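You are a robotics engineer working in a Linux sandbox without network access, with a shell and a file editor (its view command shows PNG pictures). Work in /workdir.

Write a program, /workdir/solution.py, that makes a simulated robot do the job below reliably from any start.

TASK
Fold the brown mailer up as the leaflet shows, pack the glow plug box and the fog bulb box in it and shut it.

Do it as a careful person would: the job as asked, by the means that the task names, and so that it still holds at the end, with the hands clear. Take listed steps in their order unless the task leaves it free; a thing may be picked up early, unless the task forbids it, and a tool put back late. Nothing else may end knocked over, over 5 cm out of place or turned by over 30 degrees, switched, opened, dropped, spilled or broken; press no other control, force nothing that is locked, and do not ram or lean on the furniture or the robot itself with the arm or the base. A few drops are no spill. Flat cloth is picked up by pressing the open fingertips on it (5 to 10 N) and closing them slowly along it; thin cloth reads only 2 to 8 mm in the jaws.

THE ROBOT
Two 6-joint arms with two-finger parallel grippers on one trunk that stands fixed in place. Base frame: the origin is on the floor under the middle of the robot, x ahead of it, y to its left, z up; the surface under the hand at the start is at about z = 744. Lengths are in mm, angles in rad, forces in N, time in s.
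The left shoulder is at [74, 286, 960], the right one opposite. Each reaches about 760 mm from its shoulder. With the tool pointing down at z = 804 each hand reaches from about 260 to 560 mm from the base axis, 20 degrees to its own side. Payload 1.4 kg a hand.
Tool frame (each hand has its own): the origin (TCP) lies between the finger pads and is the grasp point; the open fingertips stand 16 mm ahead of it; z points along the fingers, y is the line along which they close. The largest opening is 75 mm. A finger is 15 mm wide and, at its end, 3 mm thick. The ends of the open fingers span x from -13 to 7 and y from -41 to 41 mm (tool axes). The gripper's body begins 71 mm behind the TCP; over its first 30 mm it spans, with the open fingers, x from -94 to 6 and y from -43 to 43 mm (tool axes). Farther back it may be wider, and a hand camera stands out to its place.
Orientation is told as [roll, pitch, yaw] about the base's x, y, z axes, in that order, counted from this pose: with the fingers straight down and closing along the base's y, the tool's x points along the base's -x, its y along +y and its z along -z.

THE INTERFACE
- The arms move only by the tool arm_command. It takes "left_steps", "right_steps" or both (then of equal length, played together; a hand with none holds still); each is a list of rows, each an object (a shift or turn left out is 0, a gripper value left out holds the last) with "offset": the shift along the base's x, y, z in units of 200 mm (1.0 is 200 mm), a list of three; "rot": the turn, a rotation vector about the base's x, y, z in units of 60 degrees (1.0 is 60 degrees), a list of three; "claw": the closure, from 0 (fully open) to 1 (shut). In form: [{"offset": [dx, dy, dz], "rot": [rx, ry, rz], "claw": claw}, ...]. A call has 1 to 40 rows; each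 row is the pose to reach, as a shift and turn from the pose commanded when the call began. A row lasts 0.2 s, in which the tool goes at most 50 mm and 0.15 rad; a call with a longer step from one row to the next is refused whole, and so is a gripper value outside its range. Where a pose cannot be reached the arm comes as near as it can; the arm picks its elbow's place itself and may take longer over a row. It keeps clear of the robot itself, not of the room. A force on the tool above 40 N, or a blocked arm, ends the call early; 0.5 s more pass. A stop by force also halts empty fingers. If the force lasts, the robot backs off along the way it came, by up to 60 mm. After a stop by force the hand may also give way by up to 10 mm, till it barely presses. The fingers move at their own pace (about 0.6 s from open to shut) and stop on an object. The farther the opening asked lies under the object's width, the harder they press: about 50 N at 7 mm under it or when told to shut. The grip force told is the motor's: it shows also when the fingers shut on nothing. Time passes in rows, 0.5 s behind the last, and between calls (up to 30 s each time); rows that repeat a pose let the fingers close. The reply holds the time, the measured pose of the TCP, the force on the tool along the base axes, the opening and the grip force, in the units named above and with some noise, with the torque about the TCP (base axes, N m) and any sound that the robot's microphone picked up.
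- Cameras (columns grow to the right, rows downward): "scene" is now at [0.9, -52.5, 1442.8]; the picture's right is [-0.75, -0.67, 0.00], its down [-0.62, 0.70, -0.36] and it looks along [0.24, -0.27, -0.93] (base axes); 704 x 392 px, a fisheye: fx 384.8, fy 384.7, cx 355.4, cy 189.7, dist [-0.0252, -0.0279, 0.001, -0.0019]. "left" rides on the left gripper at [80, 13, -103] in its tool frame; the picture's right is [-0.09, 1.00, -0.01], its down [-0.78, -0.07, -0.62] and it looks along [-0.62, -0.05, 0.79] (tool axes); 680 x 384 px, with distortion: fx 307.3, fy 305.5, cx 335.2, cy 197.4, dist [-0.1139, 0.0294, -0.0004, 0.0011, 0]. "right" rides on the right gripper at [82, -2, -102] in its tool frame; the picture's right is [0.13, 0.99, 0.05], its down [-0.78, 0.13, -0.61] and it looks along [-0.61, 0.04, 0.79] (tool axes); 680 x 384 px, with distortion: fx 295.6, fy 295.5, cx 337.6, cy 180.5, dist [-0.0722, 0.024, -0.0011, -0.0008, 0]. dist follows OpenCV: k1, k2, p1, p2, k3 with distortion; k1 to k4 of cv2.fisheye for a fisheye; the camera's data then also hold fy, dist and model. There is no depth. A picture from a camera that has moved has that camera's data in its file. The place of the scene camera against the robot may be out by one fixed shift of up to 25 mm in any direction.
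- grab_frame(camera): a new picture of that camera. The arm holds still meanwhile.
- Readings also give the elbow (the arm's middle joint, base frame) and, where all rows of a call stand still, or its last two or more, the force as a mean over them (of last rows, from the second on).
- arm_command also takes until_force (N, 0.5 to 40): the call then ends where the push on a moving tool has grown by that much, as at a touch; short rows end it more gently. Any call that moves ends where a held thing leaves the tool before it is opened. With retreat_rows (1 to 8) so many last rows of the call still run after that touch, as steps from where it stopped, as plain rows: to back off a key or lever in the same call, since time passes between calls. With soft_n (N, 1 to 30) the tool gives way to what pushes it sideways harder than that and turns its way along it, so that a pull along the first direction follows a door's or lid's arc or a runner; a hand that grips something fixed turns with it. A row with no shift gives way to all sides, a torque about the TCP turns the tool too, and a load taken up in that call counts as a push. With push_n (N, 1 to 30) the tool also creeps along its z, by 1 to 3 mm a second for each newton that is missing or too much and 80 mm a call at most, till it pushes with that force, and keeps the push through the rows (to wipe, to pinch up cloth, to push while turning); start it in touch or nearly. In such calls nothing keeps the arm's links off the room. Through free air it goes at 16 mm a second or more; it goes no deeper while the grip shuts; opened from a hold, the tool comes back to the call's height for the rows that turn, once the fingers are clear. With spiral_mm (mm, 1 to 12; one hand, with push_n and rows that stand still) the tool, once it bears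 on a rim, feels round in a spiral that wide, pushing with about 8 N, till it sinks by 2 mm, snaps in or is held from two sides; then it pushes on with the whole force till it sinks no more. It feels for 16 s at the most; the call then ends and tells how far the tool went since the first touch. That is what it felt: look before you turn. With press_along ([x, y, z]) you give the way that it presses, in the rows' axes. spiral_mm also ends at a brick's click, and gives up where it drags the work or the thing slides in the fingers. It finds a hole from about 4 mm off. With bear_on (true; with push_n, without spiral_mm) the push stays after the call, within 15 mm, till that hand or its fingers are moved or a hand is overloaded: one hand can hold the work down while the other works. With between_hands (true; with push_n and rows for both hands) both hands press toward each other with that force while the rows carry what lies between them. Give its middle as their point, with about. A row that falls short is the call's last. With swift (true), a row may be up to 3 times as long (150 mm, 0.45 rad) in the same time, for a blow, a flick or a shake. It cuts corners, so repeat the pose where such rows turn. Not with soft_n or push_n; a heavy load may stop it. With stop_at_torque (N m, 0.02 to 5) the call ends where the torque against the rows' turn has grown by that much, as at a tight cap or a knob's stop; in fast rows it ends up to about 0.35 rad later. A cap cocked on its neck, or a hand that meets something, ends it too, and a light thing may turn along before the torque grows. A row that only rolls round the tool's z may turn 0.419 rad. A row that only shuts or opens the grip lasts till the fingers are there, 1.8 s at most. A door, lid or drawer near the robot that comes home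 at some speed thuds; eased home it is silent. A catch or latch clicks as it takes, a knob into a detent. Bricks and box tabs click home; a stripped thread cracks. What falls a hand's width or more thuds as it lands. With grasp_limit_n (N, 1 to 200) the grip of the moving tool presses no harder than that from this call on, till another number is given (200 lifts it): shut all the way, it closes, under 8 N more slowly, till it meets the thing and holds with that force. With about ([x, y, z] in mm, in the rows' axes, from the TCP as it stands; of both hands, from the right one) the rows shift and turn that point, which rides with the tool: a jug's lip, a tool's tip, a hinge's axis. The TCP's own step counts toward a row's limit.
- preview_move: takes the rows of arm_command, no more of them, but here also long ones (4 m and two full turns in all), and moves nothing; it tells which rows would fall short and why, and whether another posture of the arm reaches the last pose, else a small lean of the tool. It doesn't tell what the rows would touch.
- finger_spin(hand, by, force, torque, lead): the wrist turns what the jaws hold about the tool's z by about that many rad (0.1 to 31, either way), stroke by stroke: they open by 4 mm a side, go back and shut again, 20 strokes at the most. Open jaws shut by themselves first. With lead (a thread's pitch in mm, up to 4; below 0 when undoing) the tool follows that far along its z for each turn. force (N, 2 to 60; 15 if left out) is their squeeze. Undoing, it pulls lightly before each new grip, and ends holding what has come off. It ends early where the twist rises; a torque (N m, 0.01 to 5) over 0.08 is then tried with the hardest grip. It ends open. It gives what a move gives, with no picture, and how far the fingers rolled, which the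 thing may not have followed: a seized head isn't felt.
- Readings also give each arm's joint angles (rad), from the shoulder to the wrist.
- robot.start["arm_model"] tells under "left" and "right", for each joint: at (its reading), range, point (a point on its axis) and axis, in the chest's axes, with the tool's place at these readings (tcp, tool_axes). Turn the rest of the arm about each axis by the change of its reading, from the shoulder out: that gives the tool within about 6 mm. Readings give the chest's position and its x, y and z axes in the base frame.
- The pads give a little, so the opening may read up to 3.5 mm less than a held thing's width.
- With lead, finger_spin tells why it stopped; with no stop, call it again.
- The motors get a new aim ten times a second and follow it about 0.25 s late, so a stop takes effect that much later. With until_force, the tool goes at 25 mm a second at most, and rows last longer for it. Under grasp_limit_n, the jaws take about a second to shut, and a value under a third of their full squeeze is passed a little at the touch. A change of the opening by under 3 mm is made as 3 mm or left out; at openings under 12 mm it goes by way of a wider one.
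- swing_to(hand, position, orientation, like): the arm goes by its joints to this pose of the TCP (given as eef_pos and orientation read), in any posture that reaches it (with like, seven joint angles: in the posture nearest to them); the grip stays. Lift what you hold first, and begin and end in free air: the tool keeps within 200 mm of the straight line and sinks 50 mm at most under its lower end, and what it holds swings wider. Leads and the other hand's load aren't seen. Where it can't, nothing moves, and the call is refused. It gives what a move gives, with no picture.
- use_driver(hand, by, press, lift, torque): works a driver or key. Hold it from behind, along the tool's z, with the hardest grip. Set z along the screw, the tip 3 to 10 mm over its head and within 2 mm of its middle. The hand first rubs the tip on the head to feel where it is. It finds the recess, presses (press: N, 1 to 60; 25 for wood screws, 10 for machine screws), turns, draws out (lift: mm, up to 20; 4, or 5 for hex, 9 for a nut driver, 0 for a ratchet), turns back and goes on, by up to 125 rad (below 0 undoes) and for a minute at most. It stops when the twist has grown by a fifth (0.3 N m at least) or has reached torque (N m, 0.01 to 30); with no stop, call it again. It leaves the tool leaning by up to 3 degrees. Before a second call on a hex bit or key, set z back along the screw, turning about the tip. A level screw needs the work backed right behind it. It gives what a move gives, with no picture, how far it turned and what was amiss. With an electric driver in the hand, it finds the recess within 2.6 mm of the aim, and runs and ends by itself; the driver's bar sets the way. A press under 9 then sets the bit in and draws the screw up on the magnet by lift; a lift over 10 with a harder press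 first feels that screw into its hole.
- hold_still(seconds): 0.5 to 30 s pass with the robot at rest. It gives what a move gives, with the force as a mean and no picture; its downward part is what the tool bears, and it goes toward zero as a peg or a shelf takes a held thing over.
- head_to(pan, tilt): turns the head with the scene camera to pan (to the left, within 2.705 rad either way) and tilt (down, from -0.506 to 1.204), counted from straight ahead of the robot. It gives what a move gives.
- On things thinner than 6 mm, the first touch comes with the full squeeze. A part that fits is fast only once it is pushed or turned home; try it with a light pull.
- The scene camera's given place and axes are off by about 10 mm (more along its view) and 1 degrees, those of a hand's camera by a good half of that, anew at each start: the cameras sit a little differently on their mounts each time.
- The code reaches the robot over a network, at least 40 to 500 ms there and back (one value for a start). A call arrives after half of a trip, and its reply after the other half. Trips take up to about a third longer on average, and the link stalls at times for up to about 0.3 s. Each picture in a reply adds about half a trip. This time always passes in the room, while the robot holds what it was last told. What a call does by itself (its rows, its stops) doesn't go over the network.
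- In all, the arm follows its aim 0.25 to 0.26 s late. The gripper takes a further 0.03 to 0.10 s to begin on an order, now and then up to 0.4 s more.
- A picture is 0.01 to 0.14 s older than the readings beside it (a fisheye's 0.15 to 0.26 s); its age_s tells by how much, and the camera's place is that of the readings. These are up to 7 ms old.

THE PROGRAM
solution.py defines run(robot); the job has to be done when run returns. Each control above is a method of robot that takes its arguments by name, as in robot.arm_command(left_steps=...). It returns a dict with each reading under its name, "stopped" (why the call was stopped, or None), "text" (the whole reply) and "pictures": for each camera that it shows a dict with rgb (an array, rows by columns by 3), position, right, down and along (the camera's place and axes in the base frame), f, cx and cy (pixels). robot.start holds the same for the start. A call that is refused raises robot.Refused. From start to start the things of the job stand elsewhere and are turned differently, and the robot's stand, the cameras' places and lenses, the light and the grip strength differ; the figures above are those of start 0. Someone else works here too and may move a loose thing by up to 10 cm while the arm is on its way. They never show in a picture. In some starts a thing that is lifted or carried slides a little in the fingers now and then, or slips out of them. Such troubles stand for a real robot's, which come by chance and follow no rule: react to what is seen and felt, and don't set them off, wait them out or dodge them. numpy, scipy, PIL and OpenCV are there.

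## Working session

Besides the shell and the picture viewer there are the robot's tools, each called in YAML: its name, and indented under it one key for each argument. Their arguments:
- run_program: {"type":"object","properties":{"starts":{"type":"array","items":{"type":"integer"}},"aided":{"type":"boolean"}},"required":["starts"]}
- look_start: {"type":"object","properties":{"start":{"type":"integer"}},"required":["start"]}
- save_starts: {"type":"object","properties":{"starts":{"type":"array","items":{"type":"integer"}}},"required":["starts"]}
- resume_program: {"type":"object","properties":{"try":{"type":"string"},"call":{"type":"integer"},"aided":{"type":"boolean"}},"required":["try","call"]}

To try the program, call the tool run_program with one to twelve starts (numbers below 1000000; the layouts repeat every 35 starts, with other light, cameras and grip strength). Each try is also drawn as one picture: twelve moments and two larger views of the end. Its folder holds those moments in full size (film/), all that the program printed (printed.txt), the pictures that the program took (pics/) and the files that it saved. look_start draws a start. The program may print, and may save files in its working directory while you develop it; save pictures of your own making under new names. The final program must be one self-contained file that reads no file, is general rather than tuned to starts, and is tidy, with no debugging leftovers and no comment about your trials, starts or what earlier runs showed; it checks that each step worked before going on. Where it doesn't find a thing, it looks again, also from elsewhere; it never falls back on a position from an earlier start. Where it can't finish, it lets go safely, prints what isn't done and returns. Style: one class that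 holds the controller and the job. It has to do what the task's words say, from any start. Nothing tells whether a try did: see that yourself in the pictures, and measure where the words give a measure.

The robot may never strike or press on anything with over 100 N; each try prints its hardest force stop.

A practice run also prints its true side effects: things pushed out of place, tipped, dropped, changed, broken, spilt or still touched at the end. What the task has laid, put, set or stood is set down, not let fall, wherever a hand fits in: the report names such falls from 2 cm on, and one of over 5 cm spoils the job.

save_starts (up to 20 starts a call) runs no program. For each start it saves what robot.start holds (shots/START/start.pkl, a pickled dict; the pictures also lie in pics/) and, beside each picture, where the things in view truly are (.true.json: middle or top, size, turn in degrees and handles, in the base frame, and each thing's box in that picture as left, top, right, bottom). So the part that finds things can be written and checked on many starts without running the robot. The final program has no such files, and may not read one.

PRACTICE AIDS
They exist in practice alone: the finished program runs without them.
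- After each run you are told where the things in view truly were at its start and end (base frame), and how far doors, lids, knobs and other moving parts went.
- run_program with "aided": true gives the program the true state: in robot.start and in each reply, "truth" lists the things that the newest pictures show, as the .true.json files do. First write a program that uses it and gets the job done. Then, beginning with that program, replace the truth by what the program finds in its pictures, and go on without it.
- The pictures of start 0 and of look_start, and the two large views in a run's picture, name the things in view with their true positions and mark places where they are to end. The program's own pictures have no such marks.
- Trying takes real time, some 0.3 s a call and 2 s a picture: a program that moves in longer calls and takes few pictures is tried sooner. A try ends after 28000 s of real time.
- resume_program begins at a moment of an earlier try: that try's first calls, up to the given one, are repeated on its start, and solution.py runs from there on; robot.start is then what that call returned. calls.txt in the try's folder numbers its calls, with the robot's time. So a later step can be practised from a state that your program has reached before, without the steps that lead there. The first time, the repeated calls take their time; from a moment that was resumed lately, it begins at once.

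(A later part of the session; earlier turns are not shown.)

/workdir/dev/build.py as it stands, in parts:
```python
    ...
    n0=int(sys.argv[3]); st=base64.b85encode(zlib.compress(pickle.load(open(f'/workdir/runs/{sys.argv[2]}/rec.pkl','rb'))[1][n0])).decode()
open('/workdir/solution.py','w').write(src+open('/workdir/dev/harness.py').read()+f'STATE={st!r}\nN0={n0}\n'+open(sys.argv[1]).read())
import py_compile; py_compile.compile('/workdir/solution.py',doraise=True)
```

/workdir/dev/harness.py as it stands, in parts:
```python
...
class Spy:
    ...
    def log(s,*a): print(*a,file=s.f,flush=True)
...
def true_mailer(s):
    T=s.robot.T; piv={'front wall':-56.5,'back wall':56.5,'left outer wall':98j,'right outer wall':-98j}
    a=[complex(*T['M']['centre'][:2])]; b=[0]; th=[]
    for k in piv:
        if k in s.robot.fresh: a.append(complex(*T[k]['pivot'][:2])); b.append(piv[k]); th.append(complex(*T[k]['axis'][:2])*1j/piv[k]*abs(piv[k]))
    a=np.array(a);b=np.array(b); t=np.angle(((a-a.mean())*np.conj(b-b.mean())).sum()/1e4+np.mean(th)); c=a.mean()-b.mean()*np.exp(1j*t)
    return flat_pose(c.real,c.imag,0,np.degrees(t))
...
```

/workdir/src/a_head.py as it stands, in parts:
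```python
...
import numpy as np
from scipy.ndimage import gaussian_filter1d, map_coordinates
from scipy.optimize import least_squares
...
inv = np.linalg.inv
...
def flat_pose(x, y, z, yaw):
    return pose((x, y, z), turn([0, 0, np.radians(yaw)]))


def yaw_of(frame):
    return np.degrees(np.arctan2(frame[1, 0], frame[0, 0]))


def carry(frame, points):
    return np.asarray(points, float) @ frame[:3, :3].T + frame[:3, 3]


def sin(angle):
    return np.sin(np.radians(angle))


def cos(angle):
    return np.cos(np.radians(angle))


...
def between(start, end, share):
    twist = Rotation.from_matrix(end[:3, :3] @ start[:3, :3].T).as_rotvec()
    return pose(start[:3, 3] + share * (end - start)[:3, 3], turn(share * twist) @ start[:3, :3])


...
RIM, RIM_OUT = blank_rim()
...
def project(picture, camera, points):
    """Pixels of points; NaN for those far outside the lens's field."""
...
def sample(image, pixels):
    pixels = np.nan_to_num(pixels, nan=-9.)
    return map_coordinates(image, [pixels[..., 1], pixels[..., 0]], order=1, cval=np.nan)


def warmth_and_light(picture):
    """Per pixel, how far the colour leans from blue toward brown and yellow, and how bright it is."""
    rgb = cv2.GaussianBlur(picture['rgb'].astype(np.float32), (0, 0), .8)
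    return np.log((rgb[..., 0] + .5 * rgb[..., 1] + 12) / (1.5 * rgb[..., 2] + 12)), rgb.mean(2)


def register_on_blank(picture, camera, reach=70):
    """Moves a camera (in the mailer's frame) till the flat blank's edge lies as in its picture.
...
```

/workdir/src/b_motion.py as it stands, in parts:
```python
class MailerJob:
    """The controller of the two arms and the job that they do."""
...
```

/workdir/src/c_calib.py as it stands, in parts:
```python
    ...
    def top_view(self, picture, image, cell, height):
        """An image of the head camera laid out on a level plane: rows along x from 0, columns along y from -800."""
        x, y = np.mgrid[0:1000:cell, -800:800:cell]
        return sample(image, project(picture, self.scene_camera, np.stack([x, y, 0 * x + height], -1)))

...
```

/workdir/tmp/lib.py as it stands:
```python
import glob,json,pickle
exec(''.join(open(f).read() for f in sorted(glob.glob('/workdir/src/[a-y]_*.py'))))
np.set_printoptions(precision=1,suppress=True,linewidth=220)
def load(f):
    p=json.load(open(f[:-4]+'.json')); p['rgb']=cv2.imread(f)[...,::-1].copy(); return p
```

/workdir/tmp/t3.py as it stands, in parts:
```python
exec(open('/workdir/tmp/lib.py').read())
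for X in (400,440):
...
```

View /workdir/tmp/a.png

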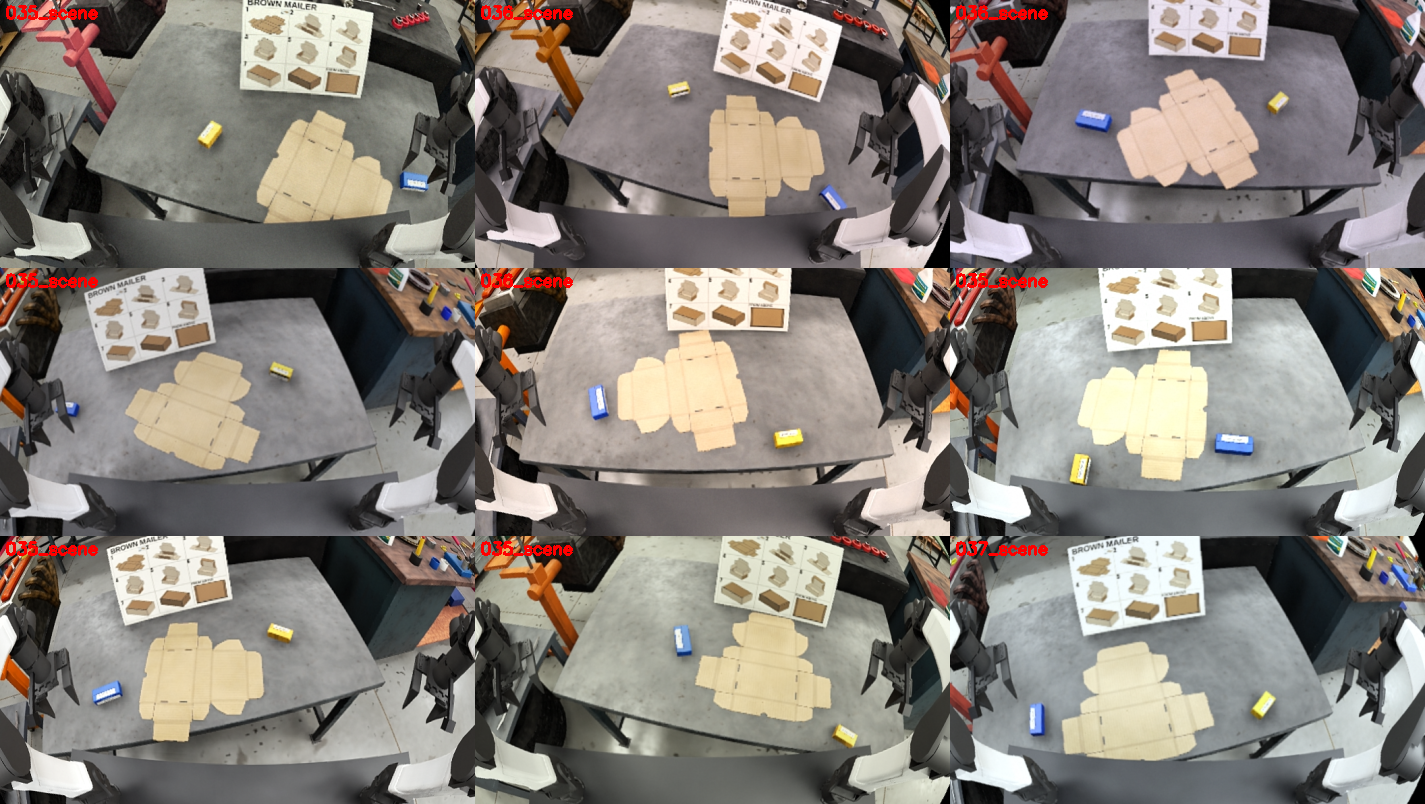

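```bash
cd /workdir && python3 - <<'E'
s=open('/workdir/dev/harness.py').read()
s=s.replace("    a=np.array(a);b=np.array(b); t=","    if not th: y=yaw_of(s.mailer); return flat_pose(*T['M']['centre'][:2],0,y+(T['M']['yaw']+180-y)%180-90)\n    a=np.array(a);b=np.array(b); t=")
open('/workdir/dev/harness.py','w').write(s)
s=open('/workdir/src/c_calib.py').read()
s+='''    def find_table(self):
        """Notes the outline of the free table top, as far as it shows from the blank outward with no edge between."""
        picture = self.picture('scene')
        warmth, light = warmth_and_light(picture)
        bearings, radii = np.arange(0, 360), np.arange(0, 900, 2)
        rays = carry(self.mailer, (50, 0, 0)) + np.c_[cos(bearings), sin(bearings), 0 * bearings][:, None] * radii[:, None]
        pixels = project(picture, self.scene_camera, rays)
        around = project(picture, self.scene_camera, carry(self.mailer, RIM + 25 * RIM_OUT))
        things = np.uint8(abs(warmth - np.nanmedian(sample(warmth, around))) > .3)
        cv2.fillConvexPoly(things, cv2.convexHull(np.int32(project(picture, self.scene_camera, carry(self.mailer, RIM)))), 1)
        things = cv2.dilate(cv2.morphologyEx(things, cv2.MORPH_CLOSE, np.ones((13, 13))), np.ones((11, 11)))
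        edges = np.hypot(*np.gradient(cv2.GaussianBlur(np.log(light + 20), (0, 0), 1))) * (1 - things)
        reach = median_filter(radii[np.argmin(sample(edges, pixels) < .05, 1)], 11, mode='wrap')
        self.table = np.float32(rays[bearings, reach // 2, :2])

'''
open('/workdir/src/c_calib.py','w').write(s)
s=open('/workdir/src/a_head.py').read()
s=s.replace("gaussian_filter1d, map_coordinates","gaussian_filter1d, map_coordinates, median_filter")
open('/workdir/src/a_head.py','w').write(s)
E
cat >> tmp/lib.py <<'E'
def job(run,n):
    j=MailerJob.__new__(MailerJob); j.__dict__.update(pickle.loads(pickle.load(open(f'/workdir/runs/{run}/rec.pkl','rb'))[1][n])); return j
E
cat > tmp/t4.py <<'E'
exec(open('/workdir/tmp/lib.py').read())
ims=[]
for n in (1,5,11,13,14,20,22,27,32,34):
    j=job(f'069_start{n}',31 if n!=14 else 28); p=load(sorted(glob.glob(f'/workdir/runs/069_start{n}/pics/*scene.png'))[-1]); j.picture=lambda c:p
    if n==14: j.scene_camera=j.mailer@register_on_blank(p,inv(j.mailer)@j.scene_camera,25)[0]
    j.find_table()
    im=np.uint8(np.nan_to_num(np.stack([j.top_view(p,np.float32(p['rgb'][...,c]),4,j.mailer[2,3]) for c in (2,1,0)],-1))).copy()
    cv2.polylines(im,[np.int32((j.table[:,::-1]+[800,0])/4)],True,(0,0,255),1)
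    for x in (300,400,500,600): cv2.circle(im,(200,x//4),2,(255,0,0),-1)
    for y in (-370,370): cv2.circle(im,(200+y//4,350//4),2,(255,0,0),-1)
    im=im[230:30:-1,370:30:-1].copy(); cv2.putText(im,str(n),(5,18),0,.6,(0,255,0),2); ims.append(im)
ims+=[ims[0]*0]*2
cv2.imwrite('/workdir/tmp/a.png',np.vstack([np.hstack(ims[i:i+4]) for i in (0,4,8)]))
E
python3 tmp/t4.py
```

```text
(no output)
```

View /workdir/tmp/a.png

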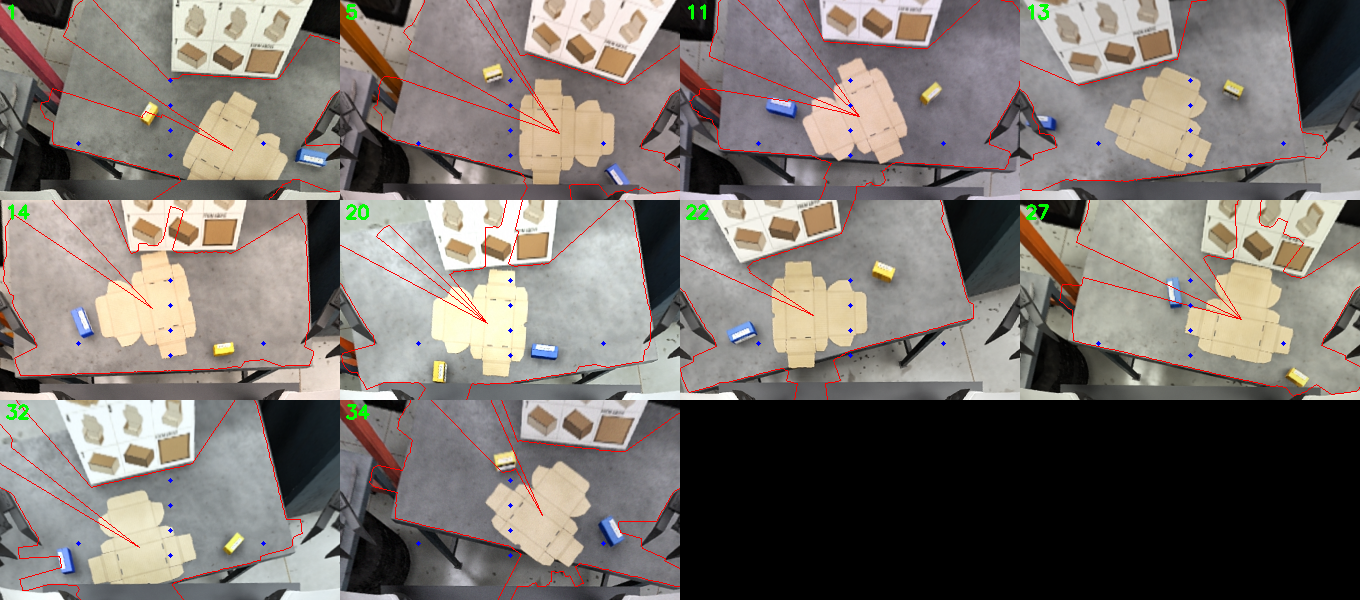

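```bash
cd /workdir && wc -l src/*.py
```

```text
  377 src/a_head.py
  147 src/b_motion.py
  110 src/c_calib.py
   21 src/d_slide.py
  211 src/e_fold.py
   72 src/f_pack.py
   90 src/g_lid.py
 1028 total
```

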